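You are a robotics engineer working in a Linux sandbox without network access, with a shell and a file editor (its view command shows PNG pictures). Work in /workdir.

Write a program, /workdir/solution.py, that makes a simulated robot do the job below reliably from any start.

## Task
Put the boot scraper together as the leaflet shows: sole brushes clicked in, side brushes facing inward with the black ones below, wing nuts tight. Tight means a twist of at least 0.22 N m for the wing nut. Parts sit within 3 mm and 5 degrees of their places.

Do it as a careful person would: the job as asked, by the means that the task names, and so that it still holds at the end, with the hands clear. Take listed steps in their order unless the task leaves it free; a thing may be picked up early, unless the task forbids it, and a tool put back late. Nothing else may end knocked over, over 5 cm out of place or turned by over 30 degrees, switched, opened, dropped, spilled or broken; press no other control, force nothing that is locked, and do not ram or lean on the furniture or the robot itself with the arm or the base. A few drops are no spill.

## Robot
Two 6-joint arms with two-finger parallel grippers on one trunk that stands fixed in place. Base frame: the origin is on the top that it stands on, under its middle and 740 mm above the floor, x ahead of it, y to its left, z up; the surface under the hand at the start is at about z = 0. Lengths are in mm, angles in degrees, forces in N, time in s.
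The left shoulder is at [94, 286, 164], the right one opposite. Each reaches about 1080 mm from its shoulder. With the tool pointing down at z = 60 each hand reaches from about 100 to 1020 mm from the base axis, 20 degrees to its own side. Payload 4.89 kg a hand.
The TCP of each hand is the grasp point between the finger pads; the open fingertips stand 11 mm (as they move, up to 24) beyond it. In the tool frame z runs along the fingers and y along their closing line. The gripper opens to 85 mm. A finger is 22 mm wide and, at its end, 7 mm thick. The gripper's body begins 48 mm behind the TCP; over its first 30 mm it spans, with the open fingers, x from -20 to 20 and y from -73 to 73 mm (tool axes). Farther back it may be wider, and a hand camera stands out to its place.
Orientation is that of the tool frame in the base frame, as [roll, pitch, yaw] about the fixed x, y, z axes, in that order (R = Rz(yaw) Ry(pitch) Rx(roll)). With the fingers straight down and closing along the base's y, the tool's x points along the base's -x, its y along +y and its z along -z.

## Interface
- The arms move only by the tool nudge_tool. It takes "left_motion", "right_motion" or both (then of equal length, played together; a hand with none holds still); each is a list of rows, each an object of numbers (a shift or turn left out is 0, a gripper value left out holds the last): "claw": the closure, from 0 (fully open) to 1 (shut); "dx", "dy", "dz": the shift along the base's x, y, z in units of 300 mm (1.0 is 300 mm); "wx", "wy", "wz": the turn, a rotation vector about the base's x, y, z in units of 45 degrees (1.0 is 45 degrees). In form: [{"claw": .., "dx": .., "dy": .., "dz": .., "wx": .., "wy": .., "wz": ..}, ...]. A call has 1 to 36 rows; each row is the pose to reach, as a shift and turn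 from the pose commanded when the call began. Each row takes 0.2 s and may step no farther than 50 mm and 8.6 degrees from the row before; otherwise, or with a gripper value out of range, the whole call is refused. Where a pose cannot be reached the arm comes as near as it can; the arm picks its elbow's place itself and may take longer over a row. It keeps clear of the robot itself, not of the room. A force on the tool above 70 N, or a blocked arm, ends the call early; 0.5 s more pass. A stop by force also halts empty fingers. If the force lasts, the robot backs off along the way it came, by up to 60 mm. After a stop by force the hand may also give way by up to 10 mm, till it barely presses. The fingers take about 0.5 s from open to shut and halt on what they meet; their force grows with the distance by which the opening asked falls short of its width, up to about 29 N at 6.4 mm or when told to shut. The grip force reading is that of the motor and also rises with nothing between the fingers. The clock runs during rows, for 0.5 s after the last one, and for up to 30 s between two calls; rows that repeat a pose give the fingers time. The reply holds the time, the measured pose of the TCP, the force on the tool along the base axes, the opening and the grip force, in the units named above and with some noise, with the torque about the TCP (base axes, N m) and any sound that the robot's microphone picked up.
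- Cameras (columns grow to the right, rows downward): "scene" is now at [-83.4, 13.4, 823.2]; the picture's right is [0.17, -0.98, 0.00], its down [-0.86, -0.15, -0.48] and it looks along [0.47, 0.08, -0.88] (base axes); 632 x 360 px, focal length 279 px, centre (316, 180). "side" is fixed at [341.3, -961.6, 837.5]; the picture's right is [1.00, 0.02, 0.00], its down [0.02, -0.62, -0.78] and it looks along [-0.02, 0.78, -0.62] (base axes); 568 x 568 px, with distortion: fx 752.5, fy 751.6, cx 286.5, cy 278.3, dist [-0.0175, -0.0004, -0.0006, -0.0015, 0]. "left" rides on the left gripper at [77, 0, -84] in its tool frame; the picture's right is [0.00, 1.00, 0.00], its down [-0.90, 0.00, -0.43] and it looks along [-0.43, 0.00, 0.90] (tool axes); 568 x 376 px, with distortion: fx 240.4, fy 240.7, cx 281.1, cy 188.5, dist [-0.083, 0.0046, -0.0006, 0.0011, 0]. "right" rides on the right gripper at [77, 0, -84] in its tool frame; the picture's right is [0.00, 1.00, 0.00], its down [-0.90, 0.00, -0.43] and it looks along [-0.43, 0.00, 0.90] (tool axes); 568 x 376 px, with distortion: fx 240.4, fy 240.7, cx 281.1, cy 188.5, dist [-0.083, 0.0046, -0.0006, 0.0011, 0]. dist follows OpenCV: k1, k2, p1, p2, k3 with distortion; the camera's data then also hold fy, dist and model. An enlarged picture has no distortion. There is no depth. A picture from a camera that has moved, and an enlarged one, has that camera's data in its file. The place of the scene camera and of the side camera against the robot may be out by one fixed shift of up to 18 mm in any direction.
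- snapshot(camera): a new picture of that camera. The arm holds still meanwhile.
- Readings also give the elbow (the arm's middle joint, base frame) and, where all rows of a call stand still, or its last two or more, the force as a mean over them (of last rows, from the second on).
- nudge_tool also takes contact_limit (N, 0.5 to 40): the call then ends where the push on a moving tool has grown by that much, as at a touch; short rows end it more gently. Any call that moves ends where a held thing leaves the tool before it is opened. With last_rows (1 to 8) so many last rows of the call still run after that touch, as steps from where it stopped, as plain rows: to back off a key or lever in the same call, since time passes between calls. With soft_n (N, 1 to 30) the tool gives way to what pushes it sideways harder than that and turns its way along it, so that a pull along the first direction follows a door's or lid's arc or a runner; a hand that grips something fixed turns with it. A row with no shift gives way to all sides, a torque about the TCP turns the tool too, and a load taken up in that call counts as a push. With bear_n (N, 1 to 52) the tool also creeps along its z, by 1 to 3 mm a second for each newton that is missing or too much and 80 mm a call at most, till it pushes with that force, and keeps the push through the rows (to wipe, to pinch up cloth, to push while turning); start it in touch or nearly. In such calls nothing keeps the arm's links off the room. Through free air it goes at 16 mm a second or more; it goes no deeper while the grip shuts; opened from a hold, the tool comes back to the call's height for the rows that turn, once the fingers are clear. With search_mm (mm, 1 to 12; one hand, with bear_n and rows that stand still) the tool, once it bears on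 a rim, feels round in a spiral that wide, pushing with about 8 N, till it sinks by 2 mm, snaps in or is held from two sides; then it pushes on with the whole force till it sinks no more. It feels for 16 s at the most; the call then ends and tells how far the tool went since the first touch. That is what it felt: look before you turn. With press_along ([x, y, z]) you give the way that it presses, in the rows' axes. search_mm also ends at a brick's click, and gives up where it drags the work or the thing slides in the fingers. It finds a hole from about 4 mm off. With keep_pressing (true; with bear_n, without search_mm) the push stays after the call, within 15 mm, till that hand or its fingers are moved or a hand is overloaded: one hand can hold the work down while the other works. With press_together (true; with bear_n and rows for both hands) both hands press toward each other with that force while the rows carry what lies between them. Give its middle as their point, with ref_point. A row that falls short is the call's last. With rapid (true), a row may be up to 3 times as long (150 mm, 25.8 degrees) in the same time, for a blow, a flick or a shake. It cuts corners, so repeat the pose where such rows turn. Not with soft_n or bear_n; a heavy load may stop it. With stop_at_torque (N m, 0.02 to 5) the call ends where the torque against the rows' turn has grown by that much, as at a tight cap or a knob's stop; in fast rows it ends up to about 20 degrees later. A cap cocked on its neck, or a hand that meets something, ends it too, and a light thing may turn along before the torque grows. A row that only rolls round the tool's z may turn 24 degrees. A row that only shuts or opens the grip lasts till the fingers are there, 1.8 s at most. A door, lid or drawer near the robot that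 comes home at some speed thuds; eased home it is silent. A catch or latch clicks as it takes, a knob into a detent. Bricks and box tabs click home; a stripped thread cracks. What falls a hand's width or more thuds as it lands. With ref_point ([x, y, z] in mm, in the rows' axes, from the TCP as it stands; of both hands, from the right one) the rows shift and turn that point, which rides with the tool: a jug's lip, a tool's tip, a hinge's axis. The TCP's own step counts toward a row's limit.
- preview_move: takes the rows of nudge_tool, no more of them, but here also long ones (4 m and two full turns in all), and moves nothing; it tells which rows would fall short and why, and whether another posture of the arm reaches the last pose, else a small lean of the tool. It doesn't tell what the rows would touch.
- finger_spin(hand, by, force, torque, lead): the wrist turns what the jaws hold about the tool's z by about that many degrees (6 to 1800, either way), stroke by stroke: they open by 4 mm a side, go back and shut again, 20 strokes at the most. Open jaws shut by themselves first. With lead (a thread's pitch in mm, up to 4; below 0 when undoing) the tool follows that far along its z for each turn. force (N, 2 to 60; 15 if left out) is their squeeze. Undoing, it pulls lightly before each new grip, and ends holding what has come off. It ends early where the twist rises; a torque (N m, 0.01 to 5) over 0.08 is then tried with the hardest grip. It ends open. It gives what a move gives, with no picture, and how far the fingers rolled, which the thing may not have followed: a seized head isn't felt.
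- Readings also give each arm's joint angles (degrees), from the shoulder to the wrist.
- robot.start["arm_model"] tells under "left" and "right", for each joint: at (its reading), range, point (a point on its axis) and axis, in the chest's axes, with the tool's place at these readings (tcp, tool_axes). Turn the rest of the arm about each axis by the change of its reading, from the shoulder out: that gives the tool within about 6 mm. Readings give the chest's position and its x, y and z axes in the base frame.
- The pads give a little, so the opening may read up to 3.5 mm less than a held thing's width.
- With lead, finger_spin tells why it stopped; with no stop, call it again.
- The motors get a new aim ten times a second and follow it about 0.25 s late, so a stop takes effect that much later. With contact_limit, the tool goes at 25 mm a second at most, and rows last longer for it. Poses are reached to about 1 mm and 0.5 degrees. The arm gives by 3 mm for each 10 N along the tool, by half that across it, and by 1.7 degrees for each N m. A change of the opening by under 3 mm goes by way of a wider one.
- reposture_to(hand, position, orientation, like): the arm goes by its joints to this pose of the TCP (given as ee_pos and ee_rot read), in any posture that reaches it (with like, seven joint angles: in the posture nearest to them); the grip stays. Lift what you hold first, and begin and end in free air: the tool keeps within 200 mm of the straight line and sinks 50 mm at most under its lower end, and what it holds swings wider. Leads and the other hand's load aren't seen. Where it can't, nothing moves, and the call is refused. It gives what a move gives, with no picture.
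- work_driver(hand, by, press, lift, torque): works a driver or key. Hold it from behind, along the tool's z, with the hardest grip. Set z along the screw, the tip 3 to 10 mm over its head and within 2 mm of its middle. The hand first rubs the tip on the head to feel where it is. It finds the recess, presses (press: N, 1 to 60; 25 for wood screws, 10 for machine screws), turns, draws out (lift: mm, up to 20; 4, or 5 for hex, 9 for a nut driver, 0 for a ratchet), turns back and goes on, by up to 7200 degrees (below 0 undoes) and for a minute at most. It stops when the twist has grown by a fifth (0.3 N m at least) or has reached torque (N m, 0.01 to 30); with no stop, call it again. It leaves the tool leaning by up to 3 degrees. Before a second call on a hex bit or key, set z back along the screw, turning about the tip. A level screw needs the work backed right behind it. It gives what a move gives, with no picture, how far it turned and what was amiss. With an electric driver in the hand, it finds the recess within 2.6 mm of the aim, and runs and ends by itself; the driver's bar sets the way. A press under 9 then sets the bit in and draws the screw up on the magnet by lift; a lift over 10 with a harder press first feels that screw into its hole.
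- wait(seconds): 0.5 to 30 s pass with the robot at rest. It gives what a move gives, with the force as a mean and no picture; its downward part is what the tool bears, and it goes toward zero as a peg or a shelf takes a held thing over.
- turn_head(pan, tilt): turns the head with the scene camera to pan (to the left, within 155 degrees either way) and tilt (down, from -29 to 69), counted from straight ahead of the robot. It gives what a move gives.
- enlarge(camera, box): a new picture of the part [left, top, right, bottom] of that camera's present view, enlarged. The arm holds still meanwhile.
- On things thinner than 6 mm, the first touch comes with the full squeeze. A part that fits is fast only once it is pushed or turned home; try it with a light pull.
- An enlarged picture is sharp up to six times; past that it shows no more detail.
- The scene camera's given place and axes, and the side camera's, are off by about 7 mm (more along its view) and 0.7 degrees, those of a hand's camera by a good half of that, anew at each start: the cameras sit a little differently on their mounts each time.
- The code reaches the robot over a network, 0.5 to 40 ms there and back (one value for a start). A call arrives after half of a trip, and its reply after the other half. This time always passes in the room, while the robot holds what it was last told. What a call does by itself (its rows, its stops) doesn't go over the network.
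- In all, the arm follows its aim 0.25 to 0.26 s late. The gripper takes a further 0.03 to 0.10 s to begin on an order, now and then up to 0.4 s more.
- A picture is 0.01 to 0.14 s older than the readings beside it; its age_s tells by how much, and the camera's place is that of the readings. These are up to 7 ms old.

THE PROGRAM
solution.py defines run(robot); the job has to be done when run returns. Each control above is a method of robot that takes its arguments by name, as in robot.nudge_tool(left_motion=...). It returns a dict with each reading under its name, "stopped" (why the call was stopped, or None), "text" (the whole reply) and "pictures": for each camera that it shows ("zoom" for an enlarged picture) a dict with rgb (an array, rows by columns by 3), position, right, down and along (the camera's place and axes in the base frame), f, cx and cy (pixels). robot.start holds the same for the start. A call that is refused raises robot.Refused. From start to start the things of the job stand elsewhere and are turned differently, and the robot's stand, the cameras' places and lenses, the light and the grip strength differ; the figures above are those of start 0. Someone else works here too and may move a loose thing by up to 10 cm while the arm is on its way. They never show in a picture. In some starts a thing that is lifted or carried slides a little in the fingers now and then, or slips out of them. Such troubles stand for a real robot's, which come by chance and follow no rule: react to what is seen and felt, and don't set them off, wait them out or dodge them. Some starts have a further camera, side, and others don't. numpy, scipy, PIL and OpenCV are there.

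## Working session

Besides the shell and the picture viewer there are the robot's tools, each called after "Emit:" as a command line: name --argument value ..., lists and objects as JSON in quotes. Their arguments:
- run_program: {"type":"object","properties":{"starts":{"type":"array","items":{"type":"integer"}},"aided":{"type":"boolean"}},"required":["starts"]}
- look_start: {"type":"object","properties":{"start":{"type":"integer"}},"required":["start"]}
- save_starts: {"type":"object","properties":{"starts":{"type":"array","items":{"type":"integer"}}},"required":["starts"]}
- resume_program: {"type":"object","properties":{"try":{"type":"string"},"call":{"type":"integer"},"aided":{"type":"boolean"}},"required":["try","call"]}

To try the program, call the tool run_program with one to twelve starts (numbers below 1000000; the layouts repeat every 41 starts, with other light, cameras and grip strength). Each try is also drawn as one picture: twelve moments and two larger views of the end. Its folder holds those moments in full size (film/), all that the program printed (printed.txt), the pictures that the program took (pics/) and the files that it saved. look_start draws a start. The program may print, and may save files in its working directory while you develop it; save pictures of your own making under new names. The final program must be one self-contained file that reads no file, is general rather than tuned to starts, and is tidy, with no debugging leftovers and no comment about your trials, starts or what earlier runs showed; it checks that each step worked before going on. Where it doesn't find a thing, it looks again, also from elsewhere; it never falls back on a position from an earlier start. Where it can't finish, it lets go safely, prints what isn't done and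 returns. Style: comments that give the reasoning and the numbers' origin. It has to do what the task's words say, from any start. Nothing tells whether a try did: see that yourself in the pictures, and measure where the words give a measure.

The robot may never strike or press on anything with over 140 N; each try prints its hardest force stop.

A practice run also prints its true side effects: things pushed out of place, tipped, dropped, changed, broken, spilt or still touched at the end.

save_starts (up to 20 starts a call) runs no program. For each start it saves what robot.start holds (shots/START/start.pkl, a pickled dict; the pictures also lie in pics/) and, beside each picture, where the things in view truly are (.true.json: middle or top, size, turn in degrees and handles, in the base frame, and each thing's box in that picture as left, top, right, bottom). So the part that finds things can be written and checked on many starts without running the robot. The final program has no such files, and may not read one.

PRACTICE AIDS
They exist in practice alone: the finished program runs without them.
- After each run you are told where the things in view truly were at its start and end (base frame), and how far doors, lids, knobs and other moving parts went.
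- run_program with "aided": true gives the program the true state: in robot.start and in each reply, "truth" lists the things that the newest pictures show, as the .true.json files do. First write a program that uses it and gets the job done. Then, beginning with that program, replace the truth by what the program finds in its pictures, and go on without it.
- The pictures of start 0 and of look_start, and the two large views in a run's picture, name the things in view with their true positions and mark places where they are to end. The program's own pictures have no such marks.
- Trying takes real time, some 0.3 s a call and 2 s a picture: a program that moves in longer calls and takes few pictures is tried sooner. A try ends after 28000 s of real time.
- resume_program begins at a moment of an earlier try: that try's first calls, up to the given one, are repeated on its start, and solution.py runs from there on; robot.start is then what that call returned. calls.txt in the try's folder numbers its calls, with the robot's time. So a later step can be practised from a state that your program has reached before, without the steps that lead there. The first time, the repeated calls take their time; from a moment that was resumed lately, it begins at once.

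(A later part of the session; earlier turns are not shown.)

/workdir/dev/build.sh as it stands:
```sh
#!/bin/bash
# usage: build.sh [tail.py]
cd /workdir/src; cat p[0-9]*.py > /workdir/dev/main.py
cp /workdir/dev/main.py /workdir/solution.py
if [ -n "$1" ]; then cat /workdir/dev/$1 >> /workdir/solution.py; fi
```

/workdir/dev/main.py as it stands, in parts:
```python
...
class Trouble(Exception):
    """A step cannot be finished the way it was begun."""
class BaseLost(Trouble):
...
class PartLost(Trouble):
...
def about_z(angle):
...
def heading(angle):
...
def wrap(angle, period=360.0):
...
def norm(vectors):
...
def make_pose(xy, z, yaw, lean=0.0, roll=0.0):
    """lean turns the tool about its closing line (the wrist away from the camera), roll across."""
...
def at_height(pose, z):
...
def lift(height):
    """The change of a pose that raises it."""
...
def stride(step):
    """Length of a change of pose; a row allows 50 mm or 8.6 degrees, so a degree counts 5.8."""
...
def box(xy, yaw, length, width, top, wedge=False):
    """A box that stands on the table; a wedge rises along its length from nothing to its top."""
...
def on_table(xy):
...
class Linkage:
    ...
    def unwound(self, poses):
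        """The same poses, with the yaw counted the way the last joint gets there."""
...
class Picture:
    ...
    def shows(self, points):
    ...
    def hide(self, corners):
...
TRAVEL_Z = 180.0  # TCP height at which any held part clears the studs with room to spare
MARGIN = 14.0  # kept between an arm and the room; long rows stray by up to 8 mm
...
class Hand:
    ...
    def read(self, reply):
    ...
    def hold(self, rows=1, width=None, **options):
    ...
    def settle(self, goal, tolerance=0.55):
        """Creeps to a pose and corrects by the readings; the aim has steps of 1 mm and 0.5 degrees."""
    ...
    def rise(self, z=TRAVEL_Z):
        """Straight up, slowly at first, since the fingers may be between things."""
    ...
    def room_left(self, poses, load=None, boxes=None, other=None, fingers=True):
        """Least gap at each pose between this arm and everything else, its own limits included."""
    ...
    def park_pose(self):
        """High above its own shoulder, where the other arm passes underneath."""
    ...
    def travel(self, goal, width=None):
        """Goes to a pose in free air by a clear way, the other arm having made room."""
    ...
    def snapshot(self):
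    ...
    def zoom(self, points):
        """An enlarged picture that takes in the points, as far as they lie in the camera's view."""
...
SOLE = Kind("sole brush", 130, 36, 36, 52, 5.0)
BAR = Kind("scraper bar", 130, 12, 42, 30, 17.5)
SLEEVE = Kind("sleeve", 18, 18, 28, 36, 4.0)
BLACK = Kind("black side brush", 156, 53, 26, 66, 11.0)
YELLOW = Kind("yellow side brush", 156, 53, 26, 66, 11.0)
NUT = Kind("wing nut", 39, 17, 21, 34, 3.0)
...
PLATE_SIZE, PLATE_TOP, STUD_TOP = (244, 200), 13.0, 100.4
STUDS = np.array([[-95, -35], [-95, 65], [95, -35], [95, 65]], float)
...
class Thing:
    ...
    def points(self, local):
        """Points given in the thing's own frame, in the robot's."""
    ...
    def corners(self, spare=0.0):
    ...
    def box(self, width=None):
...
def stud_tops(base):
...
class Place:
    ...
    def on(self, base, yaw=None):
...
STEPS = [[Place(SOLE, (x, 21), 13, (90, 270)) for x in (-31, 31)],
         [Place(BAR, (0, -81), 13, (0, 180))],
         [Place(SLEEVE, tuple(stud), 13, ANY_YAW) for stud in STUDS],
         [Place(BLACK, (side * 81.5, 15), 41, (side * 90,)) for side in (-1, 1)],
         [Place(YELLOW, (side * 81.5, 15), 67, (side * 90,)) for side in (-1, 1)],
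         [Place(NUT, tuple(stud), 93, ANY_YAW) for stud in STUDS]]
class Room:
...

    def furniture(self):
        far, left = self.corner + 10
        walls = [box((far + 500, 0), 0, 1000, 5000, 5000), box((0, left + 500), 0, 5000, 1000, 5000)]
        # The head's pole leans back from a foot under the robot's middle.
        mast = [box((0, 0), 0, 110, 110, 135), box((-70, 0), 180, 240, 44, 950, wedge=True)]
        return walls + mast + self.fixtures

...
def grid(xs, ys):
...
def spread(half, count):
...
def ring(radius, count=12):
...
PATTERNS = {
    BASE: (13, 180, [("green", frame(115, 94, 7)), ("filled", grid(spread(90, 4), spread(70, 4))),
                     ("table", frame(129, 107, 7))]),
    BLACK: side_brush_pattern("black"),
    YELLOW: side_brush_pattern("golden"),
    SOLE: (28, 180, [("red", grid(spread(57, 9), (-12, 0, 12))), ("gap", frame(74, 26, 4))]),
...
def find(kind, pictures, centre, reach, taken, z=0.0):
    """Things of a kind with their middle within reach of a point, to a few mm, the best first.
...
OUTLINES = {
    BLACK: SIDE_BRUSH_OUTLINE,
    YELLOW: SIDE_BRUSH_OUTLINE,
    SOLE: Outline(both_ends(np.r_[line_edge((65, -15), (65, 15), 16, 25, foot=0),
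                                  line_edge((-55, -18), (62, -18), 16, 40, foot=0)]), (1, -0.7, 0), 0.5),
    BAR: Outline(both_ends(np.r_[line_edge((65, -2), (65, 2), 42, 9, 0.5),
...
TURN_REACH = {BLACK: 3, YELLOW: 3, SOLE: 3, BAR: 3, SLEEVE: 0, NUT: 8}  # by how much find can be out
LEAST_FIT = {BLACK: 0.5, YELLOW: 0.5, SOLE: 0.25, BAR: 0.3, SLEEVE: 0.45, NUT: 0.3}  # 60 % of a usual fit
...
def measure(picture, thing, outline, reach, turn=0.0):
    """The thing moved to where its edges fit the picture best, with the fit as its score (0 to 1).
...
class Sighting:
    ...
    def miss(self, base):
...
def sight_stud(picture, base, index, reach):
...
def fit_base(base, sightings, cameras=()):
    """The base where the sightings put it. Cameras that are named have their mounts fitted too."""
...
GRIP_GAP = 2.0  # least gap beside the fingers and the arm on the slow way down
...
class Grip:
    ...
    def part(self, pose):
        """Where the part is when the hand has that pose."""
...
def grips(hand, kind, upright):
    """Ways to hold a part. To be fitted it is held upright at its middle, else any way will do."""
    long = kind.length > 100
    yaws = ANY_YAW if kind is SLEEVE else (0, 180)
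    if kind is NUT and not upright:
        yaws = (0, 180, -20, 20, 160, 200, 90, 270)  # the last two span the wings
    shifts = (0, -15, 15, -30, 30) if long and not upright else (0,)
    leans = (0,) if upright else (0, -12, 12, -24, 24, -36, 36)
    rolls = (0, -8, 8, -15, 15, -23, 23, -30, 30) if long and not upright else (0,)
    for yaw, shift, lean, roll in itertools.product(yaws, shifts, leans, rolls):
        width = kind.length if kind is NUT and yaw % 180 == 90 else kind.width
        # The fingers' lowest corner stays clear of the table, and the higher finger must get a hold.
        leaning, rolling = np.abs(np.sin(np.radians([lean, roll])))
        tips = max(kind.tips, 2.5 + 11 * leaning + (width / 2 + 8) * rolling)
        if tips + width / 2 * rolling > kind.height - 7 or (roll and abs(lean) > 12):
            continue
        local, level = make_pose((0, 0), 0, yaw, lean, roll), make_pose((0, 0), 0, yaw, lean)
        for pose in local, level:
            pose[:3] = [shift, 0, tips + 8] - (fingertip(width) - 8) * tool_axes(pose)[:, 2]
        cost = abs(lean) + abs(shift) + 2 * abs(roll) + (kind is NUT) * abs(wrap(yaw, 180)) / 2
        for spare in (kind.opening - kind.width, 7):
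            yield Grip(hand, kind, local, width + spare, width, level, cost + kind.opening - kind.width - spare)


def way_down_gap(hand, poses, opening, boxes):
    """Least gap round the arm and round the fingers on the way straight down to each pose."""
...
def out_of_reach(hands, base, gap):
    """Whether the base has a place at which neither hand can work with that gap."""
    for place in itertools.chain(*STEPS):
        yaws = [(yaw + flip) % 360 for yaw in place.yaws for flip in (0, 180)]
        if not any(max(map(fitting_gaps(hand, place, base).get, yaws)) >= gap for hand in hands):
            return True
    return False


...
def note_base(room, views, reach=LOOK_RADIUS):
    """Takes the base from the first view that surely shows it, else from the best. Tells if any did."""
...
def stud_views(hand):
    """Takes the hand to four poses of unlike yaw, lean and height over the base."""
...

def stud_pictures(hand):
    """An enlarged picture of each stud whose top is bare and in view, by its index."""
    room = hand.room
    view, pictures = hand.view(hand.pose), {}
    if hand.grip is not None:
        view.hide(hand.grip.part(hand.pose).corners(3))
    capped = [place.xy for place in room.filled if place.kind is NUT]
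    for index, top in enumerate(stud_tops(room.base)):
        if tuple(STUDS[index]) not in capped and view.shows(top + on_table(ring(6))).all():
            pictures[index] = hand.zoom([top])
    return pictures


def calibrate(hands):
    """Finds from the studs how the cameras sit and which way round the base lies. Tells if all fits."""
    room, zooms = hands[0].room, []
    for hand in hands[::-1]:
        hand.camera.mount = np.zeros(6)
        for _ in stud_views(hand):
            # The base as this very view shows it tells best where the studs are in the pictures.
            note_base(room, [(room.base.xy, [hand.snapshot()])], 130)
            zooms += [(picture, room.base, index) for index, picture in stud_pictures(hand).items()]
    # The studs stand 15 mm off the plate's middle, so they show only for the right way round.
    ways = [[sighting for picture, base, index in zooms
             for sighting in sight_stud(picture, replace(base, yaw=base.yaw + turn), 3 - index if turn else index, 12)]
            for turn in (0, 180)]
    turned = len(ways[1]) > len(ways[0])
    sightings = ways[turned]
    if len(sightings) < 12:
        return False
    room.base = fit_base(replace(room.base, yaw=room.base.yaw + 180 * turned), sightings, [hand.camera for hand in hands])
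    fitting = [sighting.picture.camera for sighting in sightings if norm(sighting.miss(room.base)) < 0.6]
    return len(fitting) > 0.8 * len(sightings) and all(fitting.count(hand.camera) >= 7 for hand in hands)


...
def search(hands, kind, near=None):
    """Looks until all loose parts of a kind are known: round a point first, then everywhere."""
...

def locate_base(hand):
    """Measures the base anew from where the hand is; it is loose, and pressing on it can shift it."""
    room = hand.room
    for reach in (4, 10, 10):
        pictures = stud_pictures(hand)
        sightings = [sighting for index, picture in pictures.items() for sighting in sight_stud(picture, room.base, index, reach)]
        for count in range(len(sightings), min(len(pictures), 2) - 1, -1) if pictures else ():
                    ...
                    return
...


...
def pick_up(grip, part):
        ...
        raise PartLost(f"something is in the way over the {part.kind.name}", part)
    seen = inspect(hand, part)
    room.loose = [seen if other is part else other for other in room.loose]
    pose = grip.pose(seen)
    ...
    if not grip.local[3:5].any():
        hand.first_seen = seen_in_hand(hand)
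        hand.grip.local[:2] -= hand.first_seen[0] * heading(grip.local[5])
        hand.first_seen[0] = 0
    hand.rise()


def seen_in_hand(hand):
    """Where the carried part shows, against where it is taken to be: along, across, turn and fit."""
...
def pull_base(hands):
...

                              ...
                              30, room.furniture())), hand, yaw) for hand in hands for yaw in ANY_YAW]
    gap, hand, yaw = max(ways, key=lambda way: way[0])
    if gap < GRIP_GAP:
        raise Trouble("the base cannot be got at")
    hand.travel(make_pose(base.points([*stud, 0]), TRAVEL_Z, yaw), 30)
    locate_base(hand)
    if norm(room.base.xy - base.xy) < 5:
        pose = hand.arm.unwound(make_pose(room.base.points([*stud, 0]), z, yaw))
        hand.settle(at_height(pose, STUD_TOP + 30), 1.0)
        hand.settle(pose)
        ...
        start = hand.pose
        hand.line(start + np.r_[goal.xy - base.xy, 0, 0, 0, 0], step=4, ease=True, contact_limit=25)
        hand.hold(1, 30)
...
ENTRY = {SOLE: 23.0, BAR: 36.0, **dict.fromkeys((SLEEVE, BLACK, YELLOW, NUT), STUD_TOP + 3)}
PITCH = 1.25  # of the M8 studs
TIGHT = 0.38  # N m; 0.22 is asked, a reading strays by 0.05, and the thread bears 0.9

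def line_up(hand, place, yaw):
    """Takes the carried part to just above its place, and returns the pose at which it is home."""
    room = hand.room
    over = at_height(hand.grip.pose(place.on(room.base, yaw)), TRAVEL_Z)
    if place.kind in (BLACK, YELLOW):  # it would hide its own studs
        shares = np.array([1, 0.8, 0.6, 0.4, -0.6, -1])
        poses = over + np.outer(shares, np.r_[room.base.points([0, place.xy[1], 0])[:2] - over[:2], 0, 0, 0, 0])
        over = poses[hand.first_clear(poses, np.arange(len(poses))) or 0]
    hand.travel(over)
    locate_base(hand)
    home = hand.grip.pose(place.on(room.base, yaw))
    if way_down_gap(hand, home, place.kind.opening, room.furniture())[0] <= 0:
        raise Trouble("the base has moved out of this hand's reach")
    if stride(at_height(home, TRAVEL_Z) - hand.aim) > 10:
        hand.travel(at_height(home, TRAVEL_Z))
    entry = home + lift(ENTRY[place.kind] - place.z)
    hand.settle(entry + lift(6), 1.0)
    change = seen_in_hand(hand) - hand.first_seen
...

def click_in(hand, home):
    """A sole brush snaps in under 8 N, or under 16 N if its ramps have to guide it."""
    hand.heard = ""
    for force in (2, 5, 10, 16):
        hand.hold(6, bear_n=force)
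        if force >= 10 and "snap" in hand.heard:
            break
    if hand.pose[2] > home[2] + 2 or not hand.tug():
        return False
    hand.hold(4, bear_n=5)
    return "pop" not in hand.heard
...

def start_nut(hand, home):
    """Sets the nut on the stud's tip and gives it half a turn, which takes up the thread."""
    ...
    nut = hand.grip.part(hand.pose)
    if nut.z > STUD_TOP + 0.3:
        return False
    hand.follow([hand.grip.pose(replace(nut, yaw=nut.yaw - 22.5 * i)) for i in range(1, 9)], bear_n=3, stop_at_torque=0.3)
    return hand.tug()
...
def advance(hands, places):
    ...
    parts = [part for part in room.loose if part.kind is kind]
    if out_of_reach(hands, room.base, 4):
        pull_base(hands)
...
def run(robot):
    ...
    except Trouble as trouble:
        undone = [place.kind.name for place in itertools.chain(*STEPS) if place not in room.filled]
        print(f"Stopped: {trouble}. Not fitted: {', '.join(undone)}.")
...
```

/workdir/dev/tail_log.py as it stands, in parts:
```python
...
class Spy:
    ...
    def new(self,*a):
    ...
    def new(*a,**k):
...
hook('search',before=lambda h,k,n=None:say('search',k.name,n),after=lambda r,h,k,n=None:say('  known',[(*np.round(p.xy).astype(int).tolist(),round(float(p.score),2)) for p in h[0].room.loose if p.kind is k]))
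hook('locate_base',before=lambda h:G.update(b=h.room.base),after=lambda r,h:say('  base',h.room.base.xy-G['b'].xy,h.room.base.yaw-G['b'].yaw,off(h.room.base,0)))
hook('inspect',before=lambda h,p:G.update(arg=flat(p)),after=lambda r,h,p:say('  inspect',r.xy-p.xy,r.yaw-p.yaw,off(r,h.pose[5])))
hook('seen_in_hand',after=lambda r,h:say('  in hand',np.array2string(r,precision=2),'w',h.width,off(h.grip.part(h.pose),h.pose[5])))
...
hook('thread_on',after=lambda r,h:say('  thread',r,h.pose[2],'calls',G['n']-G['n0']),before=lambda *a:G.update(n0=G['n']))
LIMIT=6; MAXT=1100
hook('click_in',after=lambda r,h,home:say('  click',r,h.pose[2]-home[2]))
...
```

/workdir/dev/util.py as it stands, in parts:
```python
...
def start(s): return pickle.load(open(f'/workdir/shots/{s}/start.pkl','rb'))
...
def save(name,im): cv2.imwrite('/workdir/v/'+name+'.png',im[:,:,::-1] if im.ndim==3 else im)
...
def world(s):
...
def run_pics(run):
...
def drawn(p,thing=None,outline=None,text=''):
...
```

```bash
cd /workdir; cat dev/t11.py; cat runs/017_start0/log.txt | cut -c1-160 | grep -v "base \|inspect\|in hand" | head -70; ls runs/016_start3 runs/012_start18
```

```text
from util import *
import main as M,time,sys
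np.set_printoptions(precision=0,suppress=True,linewidth=170)
for s in map(int,sys.argv[1:]) if sys.argv[1:] else range(20):
    room,H=world(s); t0=time.time(); out=[]
    if M.out_of_reach(H,room.base,4):
        for d in (20,32,45,70,100):
            ok=[st for st in M.STUDS if not M.out_of_reach(H,M.replace(room.base,xy=room.base.points([*(d*st/M.norm(st)),0])[:2]),8)]
            if ok: break
        out.append('DRAG %d %s'%(d,ok)); st=ok[0]; room.base=M.replace(room.base,xy=room.base.points([*(d*st/M.norm(st)),0])[:2])
        out.append('way:%s'%[p.kind.name for p in room.loose if M.box_distance(p.spine()*[1,1,0],room.scraper()).min()<p.kind.width/2+6])
        room.loose=[p for p in room.loose if M.box_distance(p.spine()*[1,1,0],room.scraper()).min()>=p.kind.width/2+6]
    for step in M.STEPS:
        k=step[0].kind
        for n in range(12):
            parts=[p for p in room.loose if p.kind is k]; places=[p for p in step if p not in room.filled]
            if not parts or not places: break
            w=M.best_fitting(H,parts,places)
            if w:
                if w[0].cost>30: out.append('(%s %.0f)'%(k.name,w[0].cost))
                room.filled.append(w[2]); room.loose=[p for p in room.loose if p is not w[1]]; continue
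            G=sorted([(g,p) for p in parts for h in H for g in M.clear_grips(h,p,False)[:1]],key=lambda a:a[0].cost)
            if not G: out.append('[%s %s NO GRIP]'%(k.name,[p.xy for p in parts])); break
            g,p=G[0]; room.loose=[q for q in room.loose if q is not p]
            spot=M.best_spot(M.replace(g,local=g.level),H,places)
            out.append('[%s %s %s%.0f %s->%s]'%(k.name.split()[0],p.xy,g.hand.side[0],g.cost,g.local[3:],spot and spot.xy))
            if spot: room.loose.append(spot)
    print(s,'%.0fs'%(time.time()-t0),' '.join(out),flush=True)
  68    62 calibrate True [262.4 124.3] 270.16 0.17 true-est [ 0.6 -0.3] dz -0.2 yaw -0.2 tilt 0
  68    62 survey [688. 584.] 10 [('blac', 270, 360, 0.88), ('yell', 255, -58, 0.88), ('yell', 521, 453, 0.88), ('blac', 297, -138, 0.84), ('sole', 236, -225, 0
  68    62 PICK left sole brush [ 235.7 -224.9] local [  0.   0.  28.  -0.   0. 180.] open 52 cost 23.10
  88   119    ! ['heard: snap'] None
  90   122    ! [] stopped in row 2 (left hand): the force on the tool changed by as much as was asked; the commanded pose now lies on the row's line, as far al
  91   123   click True 0.43
  93   128 FITTED sole brush (31, 21)
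  93   128 PICK left sole brush [305.9 524.9] local [ 0.  0. 28.  0.  0.  0.] open 52 cost 24.43
 121   178    ! ['heard: snap'] None
 122   179    ! [] stopped in row 2 (left hand): the force on the tool changed by as much as was asked; the commanded pose now lies on the row's line, as far al
 123   180   click True -0.37
 125   185 FITTED sole brush (-31, 21)
 125   185 PICK right scraper bar [417.6 241.5] local [ 0.   0.  41.9  0.   0.   0. ] open 30 cost 0.00
 152   224 TROUBLE in fit : the scraper bar did not go home
 156   239    ! [] stopped in row 16 (right hand): the force on the tool changed by as much as was asked; the commanded pose now lies on the row's line, as far 
 158   244 PUT [119.4 103.7]
 158   244 PICK right scraper bar [119.4 103.7] local [ 0.   0.  41.9  0.   0.   0. ] open 30 cost 0.00
 183   280 FITTED scraper bar (0, -81)
 183   280 PICK right sleeve [393.2 344.3] local [ 0.   0.  28.3  0.   0.   0. ] open 36 cost 0.00
 211   324 TROUBLE in fit : the sleeve did not go home
 215   340    ! [] stopped in row 17 (right hand): the force on the tool changed by as much as was asked; the commanded pose now lies on the row's line, as far 
 217   344 PUT [419.7  28.9]
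 217   344 PICK right sleeve [455.3 175. ] local [ 0.   0.  28.3  0.   0.   0. ] open 36 cost 0.00
 245   388 TROUBLE in fit : the sleeve did not go home
 249   404    ! [] stopped in row 17 (right hand): the force on the tool changed by as much as was asked; the commanded pose now lies on the row's line, as far 
 251   408 PUT [419.2 179. ]
 251   408 PICK right sleeve [418.1 -72.1] local [ 0.   0.  28.3  0.   0.   0. ] open 36 cost 0.00
 260   427    ! [] stopped in row 14 (right hand): the held thing left the tool; the commanded pose is now the measured one
 261   430 TROUBLE in line_up : the sleeve has slipped out of the fingers
 261   430 search sleeve [329.5 218.9]
 274   445   known [(422, -70, np.float64(1.0)), (420, 29, np.float64(1.0)), (419, 179, np.float64(1.0)), (368, -279, 1.0)]
 274   445 PICK left sleeve [421.9 -70. ] local [ 0.   0.  28.3  0.   0.   0. ] open 36 cost 0.00
 293   473 TROUBLE in line_up : the sleeve has slid in the fingers
 297   487    ! [] stopped in row 17 (left hand): the force on the tool changed by as much as was asked; the commanded pose now lies on the row's line, as far a
 299   491 PUT [345.5 306.5]
 299   491 PICK left sleeve [345.5 306.5] local [ 0.   0.  28.3  0.   0.   0. ] open 36 cost 0.00
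 318   516 TROUBLE in line_up : the sleeve has slid in the fingers
 322   530    ! [] stopped in row 20 (left hand): the force on the tool changed by as much as was asked; the commanded pose now lies on the row's line, as far a
 324   535 PUT [345.9 303.1]
 324   535 PICK left sleeve [345.9 303.1] local [ 0.   0.  28.3  0.   0.   0. ] open 36 cost 0.00
 347   575 TROUBLE in fit : the sleeve has slipped out of the fingers
 349   580 search sleeve [327.1 219.2]
 383   619   known [(368, -280, np.float64(1.0)), (420, 29, np.float64(1.0)), (419, 178, np.float64(1.0)), (448, -558, np.float64(0.74))]
 383   619 PICK right sleeve [420.1  28.6] local [ 0.   0.  28.3  0.   0.  15. ] open 36 cost 0.00
 411   667 TROUBLE in fit : the sleeve did not go home
 415   682    ! [] stopped in row 17 (right hand): the force on the tool changed by as much as was asked; the commanded pose now lies on the row's line, as far 
 417   687 PUT [419.5  29.2]
 417   687 PICK right sleeve [419.5  29.2] local [ 0.   0.  28.3  0.   0.  15. ] open 36 cost 0.00
 443   730 TROUBLE in fit : the sleeve did not go home
 447   746    ! [] stopped in row 18 (right hand): the force on the tool changed by as much as was asked; the commanded pose now lies on the row's line, as far 
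 449   750 PUT [420.8  29.4]
 449   750 PICK right sleeve [420.8  29.4] local [ 0.   0.  28.3  0.   0.  15. ] open 36 cost 0.00
 471   789 TROUBLE in fit : the sleeve did not go home
 475   804    ! [] stopped in row 17 (right hand): the force on the tool changed by as much as was asked; the commanded pose now lies on the row's line, as far 
 477   808 PUT [420.4  29.8]
 477   808 PICK right sleeve [419.  178.3] local [ 0.   0.  28.3  0.   0.   0. ] open 36 cost 0.00
 499   842 TROUBLE in fit : the sleeve did not go home
 503   858    ! [] stopped in row 18 (right hand): the force on the tool changed by as much as was asked; the commanded pose now lies on the row's line, as far 
 505   862 PUT [420.5 177.8]
 505   862 PICK right sleeve [420.5 177.8] local [ 0.   0.  28.3  0.   0.   0. ] open 36 cost 0.00
 531   903 TROUBLE in fit : the sleeve did not go home
 535   918    ! [] stopped in row 16 (right hand): the force on the tool changed by as much as was asked; the commanded pose now lies on the row's line, as far 
 537   922 PUT [419.7 179.1]
 537   922 PICK right sleeve [419.7 179.1] local [ 0.   0.  28.3  0.   0.   0. ] open 36 cost 0.00
 563   964 TROUBLE in fit : the sleeve did not go home
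 567   978    ! [] stopped in row 16 (right hand): the force on the tool changed by as much as was asked; the commanded pose now lies on the row's line, as far 
 569   983 PUT [420.3 177.4]
 569   983 PICK right sleeve [420.4  29.8] local [ 0.   0.  28.3  0.   0.  15. ] open 36 cost 0.00
 591  1018 TROUBLE in fit : the sleeve did not go home
 595  1033    ! [] stopped in row 17 (right hand): the force on the tool changed by as much as was asked; the commanded pose now lies on the row's line, as far 
runs/012_start18:
calls.txt
data.pkl
film
film.png
log.txt
pics
printed.txt
solution.py

runs/016_start3:
calls.txt
data.pkl
film
film.png
log.txt
pics
printed.txt
solution.py
```

```bash
cd /workdir; cat > dev/stats.py <<'E'
import sys,re,glob,numpy as np,collections
np.set_printoptions(precision=1,suppress=True,linewidth=200)
D=collections.defaultdict(list)
def nums(s): return [float(x) for x in re.findall(r'-?\d+\.?\d*',s)]
for f in sorted(sum([glob.glob(f'/workdir/runs/{r}*/log.txt') for r in sys.argv[1:]],[])):
    kind=None;H=[]
    for l in open(f):
        if 'PICK' in l: kind=l.split()[4]; kind='side' if kind in('black','yellow') else kind; H=[]; I=None
        elif '  inspect' in l and 'true-est' in l: I=nums(l.split('true-est')[1])
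        elif 'in hand' in l and 'true-est' in l:
            H.append(nums(l.split('in hand')[1]))
            if len(H)==2 and I: D[kind].append([I[0],H[0][0],H[0][5],H[1][0],H[1][5],H[1][7],H[1][-1],H[1][1]-H[0][1],H[0][3],H[1][3]])
for k,v in D.items():
    v=np.array(v); print(k,len(v),'cols: insp-true, first, true0, second, true1, dz, tilt, d-across, sc0, sc1'); print(' mean',v.mean(0),'\n sd  ',v.std(0))
    for r in v:
        if abs(r[3])>1 or abs(r[5])>1 or abs(r[7])>1 or abs(r[4])>1: print('     ',r)
E
python3 dev/stats.py 018
```

```text
sole 18 cols: insp-true, first, true0, second, true1, dz, tilt, d-across, sc0, sc1
 mean [-0.2 -0.3 -0.2 -0.8  0.1 -0.1  0.1 -0.1  0.4  0.5] 
 sd   [0.7 0.8 0.9 0.4 0.5 0.3 0.3 0.6 0.  0. ]
      [ 0.7  0.1  0.6 -1.1  0.  -0.4  0.   0.3  0.4  0.5]
      [ 0.9  0.6  1.9 -0.3  1.1 -0.6  0.  -1.7  0.4  0.5]
      [-0.9 -0.6 -0.9 -1.2  0.2 -0.2  0.  -0.1  0.4  0.5]
      [-0.4 -0.1 -0.4 -1.   0.2 -0.2  0.   0.   0.4  0.5]
      [-0.7 -0.1 -0.7 -1.2 -0.1  0.5  0.   0.2  0.4  0.5]
      [-1.2 -0.5 -1.2 -1.1  0.2 -0.1  0.  -0.1  0.4  0.5]
      [ 0.   0.3  0.  -1.1 -0.1  0.   0.   0.5  0.4  0.5]
      [-0.1  0.8 -0.1 -1.3 -1.   0.1  0.  -0.2  0.4  0.5]
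      [-0.4 -0.4 -0.4 -1.3  0.4 -0.1  0.  -0.   0.4  0.5]
scraper 3 cols: insp-true, first, true0, second, true1, dz, tilt, d-across, sc0, sc1
 mean [ 0.3 -0.1  0.3 -0.   0.5  0.2  0.3 -0.1  0.5  0.5] 
 sd   [0.7 0.2 0.5 0.1 0.1 0.1 0.5 0.1 0.  0. ]
sleeve 12 cols: insp-true, first, true0, second, true1, dz, tilt, d-across, sc0, sc1
 mean [ 0.2 -0.3  0.2  0.3  0.5  0.3  0.   0.   0.6  0.6] 
 sd   [0.4 0.3 0.5 0.7 0.5 0.7 0.  0.1 0.  0. ]
      [ 0.7 -0.4  0.7  2.   1.6  2.2  0.   0.1  0.6  0.5]
      [ 0.1 -0.9 -0.5  0.8  1.1  0.3  0.   0.1  0.6  0.6]
side 14 cols: insp-true, first, true0, second, true1, dz, tilt, d-across, sc0, sc1
 mean [ 0.2 -0.1  0.2 -0.7  0.1 -0.4  0.3  0.1  0.9  0.8] 
 sd   [0.4 0.3 0.4 1.6 0.4 1.4 0.5 0.3 0.  0.1]
      [-0.2 -0.4 -0.2 -6.2  0.4 -4.8  0.   0.4  0.9  0.7]
      [ 0.7 -0.2  0.7 -1.3  1.  -2.5  0.   0.2  0.9  0.7]
wing 8 cols: insp-true, first, true0, second, true1, dz, tilt, d-across, sc0, sc1
 mean [ 0.2 -0.   0.2 -0.2  0.2 -0.2  0.6  0.1  0.4  0.3] 
 sd   [0.3 0.4 0.2 0.5 0.3 0.6 1.  0.4 0.  0. ]
      [-0.1 -0.2  0.3 -1.1 -0.5 -0.3  0.  -0.7  0.4  0.3]
      [ 0.1 -0.5  0.1 -0.2  0.3 -1.4  3.   0.4  0.4  0.3]
```

```bash
cd /workdir/dev; ./build.sh tail_log.py; grep -n "PICK\|inspect\|TROUBLE" ../runs/018_start8/log.txt | cut -c1-170| head -24; cat > t16.py <<'E'
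from util import *
import main as M
P=[p for p in run_pics('018_start8') if p.tag=='inspect']
ims=[]
for p in P[1:5]:
    t=p.arg; f=M.find(t.kind,[p],t.xy,14,[M.box((0,0),0,1,1,1)]); 
    m=M.measure(p,f[0],M.OUTLINES[t.kind],4,3); print(p.n,p.pose,t.xy,f[0].xy,m.xy,m.score,[x['centre'] for x in p.meta['truth'] if x['name']=='sole brush'])
    ims.append(drawn(p,m))
save('a',grid(ims,2,(568,376)))
E
python3 t16.py
```

```text
3:  72    54 PICK right sole brush [ 218. -278.] local [ 3.1  2.1 31.  -8.  12.   0. ] open 52 cost 28.00
4:  76    90   inspect [ 2.6 -6.5] -1.26 true-est [-0.3  1.5] dz 0.0 yaw 1.1 tilt 0
6:  86   117 PICK right sole brush [ 144.6 -119.9] local [ 0.  0. 28.  0.  0.  0.] open 52 cost 0.00
7:  89   123   inspect [ 0.1 -0.4] -0.13 true-est [0.3 0.7] dz 0.0 yaw 0.1 tilt 0
14: 109   157 PICK left sole brush [410.8 503. ] local [  0.    7.5  36.5 -30.    0.    0. ] open 43 cost 71.44
15: 114   173   inspect [-4.2  8. ] -0.27 true-est [-1.5  5.7] dz 0.0 yaw 1.0 tilt 0
16: 119   179 TROUBLE in pick_up : the hand met something
19: 124   186 PICK left sole brush [407.3 506.1] local [  0.    7.5  36.5 -30.    0.  180. ] open 43 cost 87.35
20: 128   200   inspect [ 0.4 -0.6] -0.40 true-est [-0.8  0.4] dz 0.0 yaw 0.4 tilt 0
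21: 130   204 TROUBLE in pick_up : the hand met something
24: 170   257 PICK right sole brush [406.  507.8] local [  0.    7.5  36.5 -30.    0.    0. ] open 43 cost 95.81
25: 174   271   inspect [1.6 5. ] -0.13 true-est [-1.3  4.6] dz 0.0 yaw 0.3 tilt 0
26: 177   276 TROUBLE in pick_up : the hand met something
29: 218   333 PICK right sole brush [410.4 508. ] local [  0.    7.5  36.5 -30.    0.  180. ] open 43 cost 96.61
30: 222   346   inspect [-1.2  4.5] -0.26 true-est [-0.3 -4.6] dz 0.0 yaw 0.1 tilt 0
31: 224   350 TROUBLE in pick_up : the hand met something
34: 266   404 PICK right sole brush [407.3 507.5] local [-15.    7.5  36.5 -30.    0.    0. ] open 43 cost 94.43
35: 270   418   inspect [-0.2  5.2] 0.41 true-est [-2.   5.3] dz 0.0 yaw 0.1 tilt 0
36: 272   422 TROUBLE in pick_up : the hand met something
39: 291   451 PICK right sole brush [420.  503.8] local [  0.    7.5  36.5 -30.    0.  180. ] open 43 cost 75.73
40: 296   467   inspect [-12.    4.6] 0.84 true-est [-0.   0.6] dz 0.0 yaw -0.6 tilt 0
41: 296   467 TROUBLE in pick_up : the sole brush needs another grip
42: 298   472 PICK right sole brush [407.9 508.4] local [-15.    7.5  36.5 -30.    0.  180. ] open 43 cost 99.96
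43: 301   478   inspect [0.1 0.6] -0.91 true-est [-0. -0.] dz 0.0 yaw 0.3 tilt 0
89 [ 1.4510000e+02 -1.1880000e+02  9.8300000e+01 -2.0000000e-01
  6.9947497e-15  9.0000000e+01] [ 144.6        -119.92857232] [ 145.11639996 -118.77688124] [ 144.73808836 -120.29598439] 0.5439682487412366 [[407.0, 505.0, 18.0], [144.0, -120.0, 18.0]]
114 [411.3        494.         107.          29.34647814  -5.7297925
 169.35340287] [410.78003686 502.96615059] [406.54026635 505.7428862 ] [406.58471422 510.85693102] 0.37055806909158756 [[407.0, 505.0, 18.0], [271.0, 102.0, 31.0]]
128 [406.2        499.3        106.2         29.21740117  -5.33571178
 -10.75302909] [407.30242091 506.11842417] [406.44886594 505.41169938] [407.65327011 505.52288615] 0.3661973998555206 [[407.0, 506.0, 18.0], [271.0, 102.0, 31.0]]
174 [406.9        500.2        106.1         29.21585131  -5.34844119
 169.02045627] [406.02200155 507.79774405] [408.84551686 508.35069591] [407.26485691 512.42760091] 0.3546317460236857 [[408.0, 508.0, 18.0], [271.0, 102.0, 31.0]]
```

View /workdir/v/a.png

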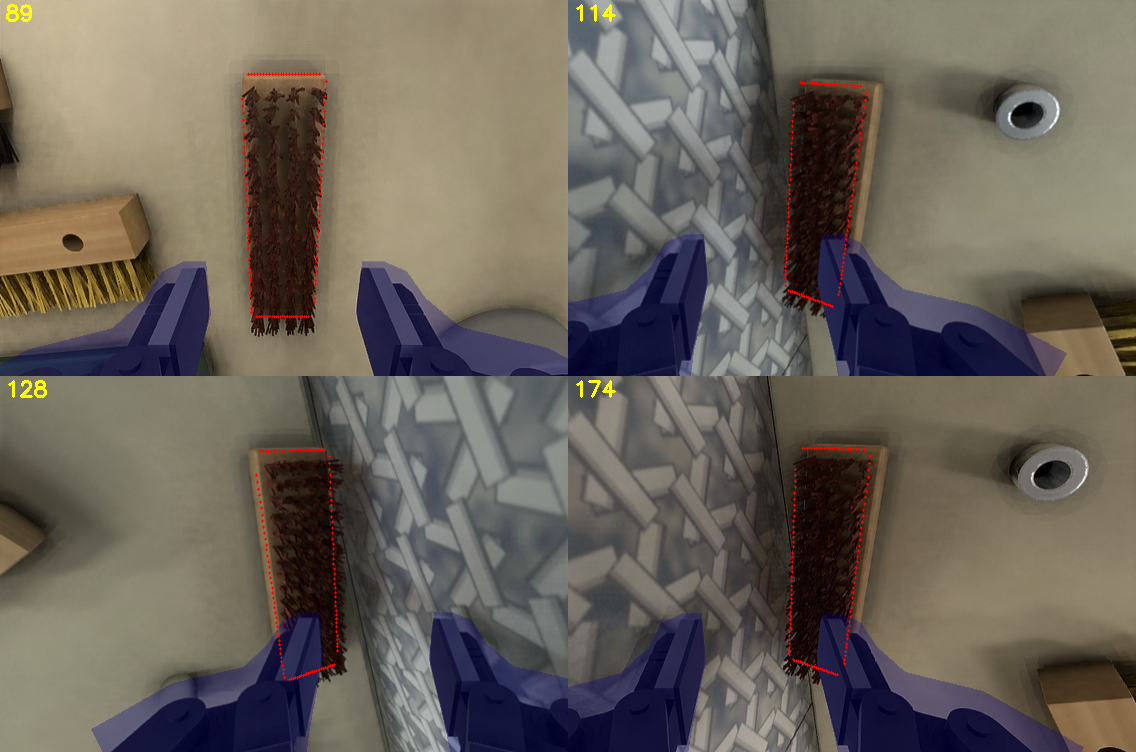

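```bash
cd /workdir/src; python3 - <<'E'
import re
def sub(f,a,b,n=1):
    s=open(f).read(); assert s.count(a)>=1,(f,a); open(f,'w').write(s.replace(a,b,n))
def func(f,name,new):
    s=open(f).read(); m=re.search(r'^def %s\(.*?(?=^\S|\Z)'%name,s,re.S|re.M) 
    m=re.search(r'^def %s\(.*?\n(?=\n\n\S|\Z)'%name,s,re.S|re.M); assert m,name
    open(f,'w').write(s[:m.start()]+new.lstrip('\n')+s[m.end():])
open('/workdir/dev/ed.py','w').write('''import re,os
os.chdir('/workdir/src')
def sub(f,a,b,n=1):
    s=open(f).read(); assert s.count(a)>=1,(f,a); open(f,'w').write(s.replace(a,b,n))
def func(f,name,new):
    s=open(f).read()
    m=re.search(r'^def %s\\(.*?\\n(?=\\n\\n\\S|\\n*\\Z)'%name,s,re.S|re.M); assert m,name
    open(f,'w').write(s[:m.start()]+new.lstrip('\\n')+s[m.end():])
''')
E
cd /workdir/dev; python3 - <<'E'
from ed import *
func('p90_look.py','stud_pictures','''
def studs_in_view(hand, pose, base):
    """The indices of the studs whose tops are bare and show from a pose."""
    view = hand.view(pose)
    if hand.grip is not None:
        view.hide(hand.grip.part(pose).corners(3))
    capped = [place.xy for place in hand.room.filled if place.kind is NUT]
    return [index for index, top in enumerate(stud_tops(base))
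            if tuple(STUDS[index]) not in capped and view.shows(top + on_table(ring(6))).all()]


def sight_studs(hand, base, reach):
    return [sighting for index in studs_in_view(hand, hand.pose, base)
            for sighting in sight_stud(hand.zoom([stud_tops(base)[index]]), base, index, reach)]
''')
func('p90_look.py','calibrate','''
def calibrate(hands):
    """Finds from the studs how the cameras sit and which way round the base lies. Tells if all fits."""
    room, ways = hands[0].room, {0: [], 180: []}
    for hand in hands[::-1]:
        hand.camera.mount = np.zeros(6)
        for _ in stud_views(hand):
            # The base as this very view shows it tells best where the studs are in the pictures.
            note_base(room, [(room.base.xy, [hand.snapshot()])], 130)
            # The studs stand 15 mm off the plate's middle, so they show only for the right way round.
            for turn in ways:
                if len(ways[turn]) + 3 > len(ways[180 - turn]):
                    ways[turn] += sight_studs(hand, replace(room.base, yaw=room.base.yaw + turn), 12)
    turn, sightings = max(ways.items(), key=lambda way: len(way[1]))
    if len(sightings) < 12:
        return False
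    room.base = fit_base(replace(room.base, yaw=room.base.yaw + turn), sightings, [hand.camera for hand in hands])
    fitting = [sighting.picture.camera for sighting in sightings if norm(sighting.miss(room.base)) < 0.6]
    return len(fitting) > 0.8 * len(sightings) and all(fitting.count(hand.camera) >= 7 for hand in hands)
''')
func('p90_look.py','locate_base','''
def stud_lookout(hand, over, tried):
    """A pose near the one over the base from which the studs show, above all those under that one."""
    base = hand.room.base
    poses = over + np.pad(grid(spread(75, 7), spread(75, 7)), ((0, 0), (0, 4)))
    poses = [pose for pose in poses[hand.room_left(poses) >= min(MARGIN, hand.room_left(over)[0])]
             if all(stride(pose - other) > 30 for other in tried)]
    worth = np.where(norm(stud_tops(base)[:, :2] - over[:2]) < 60, 150, 30)
    return min(poses, key=lambda pose: stride(pose - over) - worth[studs_in_view(hand, pose, base)].sum(), default=over)


def locate_base(hand, over):
    """Measures the base anew from about a pose over it; it is loose, and pressing on it can shift it."""
    room, tried = hand.room, []
    for reach in (4, 10, 10, 10):
        tried.append(stud_lookout(hand, over, tried[1:]))
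        hand.travel(tried[-1])
        if reach > 4:
            note_base(room, [(room.base.xy, [hand.snapshot()])], 130)
        sightings = sight_studs(hand, room.base, reach)
        least = np.clip(len(studs_in_view(hand, hand.pose, room.base)), 1, 2)  # two check each other
        for count in range(len(sightings), least - 1, -1):
            for some in itertools.combinations(sightings, count):
                base = fit_base(room.base, some)
                if max(norm(sighting.miss(base)) for sighting in some) < 0.7:
                    room.base = base
                    return
    raise BaseLost("the studs are not where they were")
''')
func('p90_look.py','inspect','''
def inspect(hand, part, exact):
    """A part measured from close by. Its yaw stays near the old one if it looks the same both ways."""
    kind, room = part.kind, hand.room
    picture = hand.zoom(part.corners(24))
    found = find(kind, [picture], part.xy, 14, room.furniture())
    if found:
        period = PATTERNS[kind][1]
        seen = replace(found[0], yaw=part.yaw + (wrap(found[0].yaw - part.yaw, period) if period else 0))
        fitted = measure(picture, seen, OUTLINES[kind], (12, 4) if kind in (BLACK, YELLOW) else 4, TURN_REACH[kind])
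        if fitted.score > LEAST_FIT[kind]:
            return replace(fitted if exact else seen, score=1.0)
    raise PartLost(f"the {kind.name} is not where it was", part)
''')
sub('p91_handle.py','''    seen = inspect(hand, part)
''','''    seen = inspect(hand, part, exact=grip.local is grip.level or part.kind is not SOLE)  # bristles hide its edges at a slant
''')
sub('p91_handle.py','''    hand.travel(make_pose(base.points([*stud, 0]), TRAVEL_Z, yaw), 30)
    locate_base(hand)
    if norm(room.base.xy - base.xy) < 5:
        pose = hand.arm.unwound(make_pose(room.base.points([*stud, 0]), z, yaw))
''','''    locate_base(hand, hand.arm.unwound(make_pose(base.points([*stud, 0]), TRAVEL_Z, yaw)))
    if norm(room.base.xy - base.xy) < 5:
        pose = hand.arm.unwound(make_pose(room.base.points([*stud, 0]), z, yaw))
        hand.travel(at_height(pose, TRAVEL_Z), 30)
''')
sub('p91_handle.py','contact_limit=25)','contact_limit=40)')
sub('p91_handle.py','''        hand.rise()
        locate_base(hand)
''','''        hand.rise()
        locate_base(hand, hand.aim)
''')
sub('p91_handle.py','''    gap, hand, yaw = max(ways, key=lambda way: way[0])
''','''    # Best of all, a finger pushes the stud with its face.
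    pull = (goal.xy - base.xy) / distance
    gap, hand, yaw = max(ways, key=lambda way: min(way[0], 20) - 8 * abs(pull @ heading(way[2])))
''')
func('p91_handle.py','line_up','''
def line_up(hand, place, yaw):
    """Takes the carried part to just above its place, and returns the pose at which it is home."""
    room = hand.room
    locate_base(hand, at_height(hand.grip.pose(place.on(room.base, yaw)), TRAVEL_Z))
    home = hand.grip.pose(place.on(room.base, yaw))
    if way_down_gap(hand, home, place.kind.opening, room.furniture())[0] <= 0:
        raise Trouble("the base has moved out of this hand's reach")
    if stride(at_height(home, TRAVEL_Z) - hand.aim) > 10:
        hand.travel(at_height(home, TRAVEL_Z))
    entry = home + lift(ENTRY[place.kind] - place.z)
    hand.settle(entry + lift(6), 1.0)
    if abs(seen_in_hand(hand)[0]) > MOST_SLIDE[place.kind]:
        raise Trouble(f"the {place.kind.name} has slid in the fingers")
    hand.settle(entry)
    return home
''')
sub('p91_handle.py','''PITCH = 1.25''','''# A part that shows farther than this from its place in the fingers is gripped anew. Sleeves find their way anyhow.
MOST_SLIDE = {SOLE: 2.5, BAR: 1.2, SLEEVE: 4.0, BLACK: 1.2, YELLOW: 1.2, NUT: 1.8}
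PITCH = 1.25''')
sub('p91_handle.py','''        hand.first_seen = seen_in_hand(hand)
        hand.grip.local[:2] -= hand.first_seen[0] * heading(grip.local[5])
        hand.first_seen[0] = 0
''','''        hand.grip.local[:2] -= seen_in_hand(hand)[0] * heading(grip.local[5])
''')
func('p91_handle.py','click_in','''
def click_in(hand, home):
    """A sole brush snaps in under 8 N, or under 16 N if its ramps have to guide it."""
    hand.heard = ""
    for force in (2, 5, 10, 16):
        hand.hold(6, bear_n=force)
        if force >= 10 and hand.heard.rfind("snap") > hand.heard.rfind("pop"):
            return hand.pose[2] < home[2] + 5
    return False
''')
sub('p91_handle.py','''    if nut.z > STUD_TOP + 0.3:
        return False
''','')
sub('p91_handle.py','def start_nut(hand, home):','def start_nut(hand, home):')
sub('p8_grip.py','''        tips = max(kind.tips, 2.5 + 11 * leaning + (width / 2 + 8) * rolling)
''','''        span = width * np.sqrt(1 - rolling ** 2) + kind.height * rolling
        tips = max(kind.tips, 2.5 + 11 * leaning + (span / 2 + 4) * rolling)
''')
sub('p8_grip.py','''        for spare in (kind.opening - kind.width, 7):
            yield Grip(hand, kind, local, width + spare, width, level, cost + kind.opening - kind.width - spare)
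''','''        for spare in (kind.opening - kind.width, 7):
            yield Grip(hand, kind, local if roll else level, min(round(span) + spare, 85), width, level,
                       cost + kind.opening - kind.width - spare)
''')
sub('p8_grip.py','''    """Whether the base has a place at which neither hand can work with that gap."""
    for place in itertools.chain(*STEPS):
''','''    """Whether the base has an empty place at which neither hand can work with that gap."""
    for place in hands[0].room.empty_places():
''')
sub('p5_things.py','''    def furniture(self):''','''    def empty_places(self):
        return [place for place in itertools.chain(*STEPS) if place not in self.filled]

    def furniture(self):''')
sub('p92_job.py','out_of_reach(hands, room.base, 4)','out_of_reach(hands, room.base, GRIP_GAP if room.filled else 5)')
sub('p92_job.py','[place.kind.name for place in itertools.chain(*STEPS) if place not in room.filled]','[place.kind.name for place in room.empty_places()]')
E
sed -i "s/hook('locate_base',before=lambda h:G.update(b=h.room.base),after=lambda r,h:say(/hook('locate_base',before=lambda h,o:G.update(b=h.room.base),after=lambda r,h,o:say(/; s/hook('inspect',before=lambda h,p:G.update(arg=flat(p)),after=lambda r,h,p:say(/hook('inspect',before=lambda h,p,**k:G.update(arg=flat(p)),after=lambda r,h,p,**k:say(/; s/MAXT=1100/MAXT=2000/" tail_log.py; ./build.sh tail_log.py
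cat > t17.py <<'E'
from util import *
import main as M,time
np.set_printoptions(precision=0,suppress=True,linewidth=170)
room,H=world(7); H[1].pose=H[1].park_pose()
for step in M.STEPS:
    pl=step[-1]; h=H[0]; g=next(M.grips(h,pl.kind,True)); h.grip=g; t0=time.time()
    over=M.at_height(g.pose(pl.on(room.base)),180); p=M.stud_lookout(h,over,[]); print(pl.kind.name,(p-over)[:2]@M.about_z(over[5])[:2,:2],M.studs_in_view(h,p,room.base),M.studs_in_view(h,over,room.base),time.time()-t0)
E
python3 t17.py; python3 t11.py 8 1 3 7
```

```text
sole brush [0. 0.] [0, 1, 2, 3] [0, 1, 2, 3] 0.42378735542297363
scraper bar [  6. -24.] [0, 1, 2, 3] [0, 1, 2] 0.49317240715026855
sleeve [0. 0.] [2, 3] [2, 3] 0.5505073070526123
black side brush [35. 61.] [0, 1, 2, 3] [0, 1] 0.558258056640625
yellow side brush [35. 61.] [0, 1, 2, 3] [0, 1] 0.566657304763794
wing nut [  6. -24.] [2, 3] [2] 0.5898001194000244
8 9s [sole [ 220. -283.] l12 [ -0. -12.   0.]->[ 145. -119.]] [sole [407. 505.] l103 [30.  0.  0.]->[120. -94.]] [sleeve [451. 423.] r12 [-10.   6. 240.]->[120.  56.]] (wing nut 48) [wing [538. 457.] r46 [ 12. -34.  20.]->[320. -69.]]
1 9s DRAG 45 [array([-95.,  65.]), array([95., 65.])] way:['black side brush'] [sole [144. 613.] l12 [ -0. -12.   0.]->[120. 131.]] [sleeve [346. 667.] l0 [0. 0. 0.]->[470. 306.]] [wing [498. 552.] l0 [0. 0. 0.]->[470. 306.]]
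3 8s DRAG 32 [array([-95.,  65.])] way:['black side brush'] (sole brush 47) [scraper [463. 461.] l0 [0. 0. 0.]->[495. 331.]] (sleeve 33) [wing [634. 100.] l17 [  0.  12. 180.]->[320. 581.]] [wing [123. 612.] l46 [-12.  34.  20.]->[295. 581.]]
7 8s DRAG 20 [array([ 95., -35.])] way:[] (sole brush 43) [sole [ 249. -290.] l40 [0. 0. 0.]->[420. -69.]] [sleeve [ 667. -200.] l12 [-12.   0. 270.]->[145. -69.]] (wing nut 40) (wing nut 54) [wing [584. 397.] l22 [ -4. -11. 160.]->[295. 231.]] [wing [395. 489.] r34 [ -8. -23. -20.]->[295. 231.]]
```

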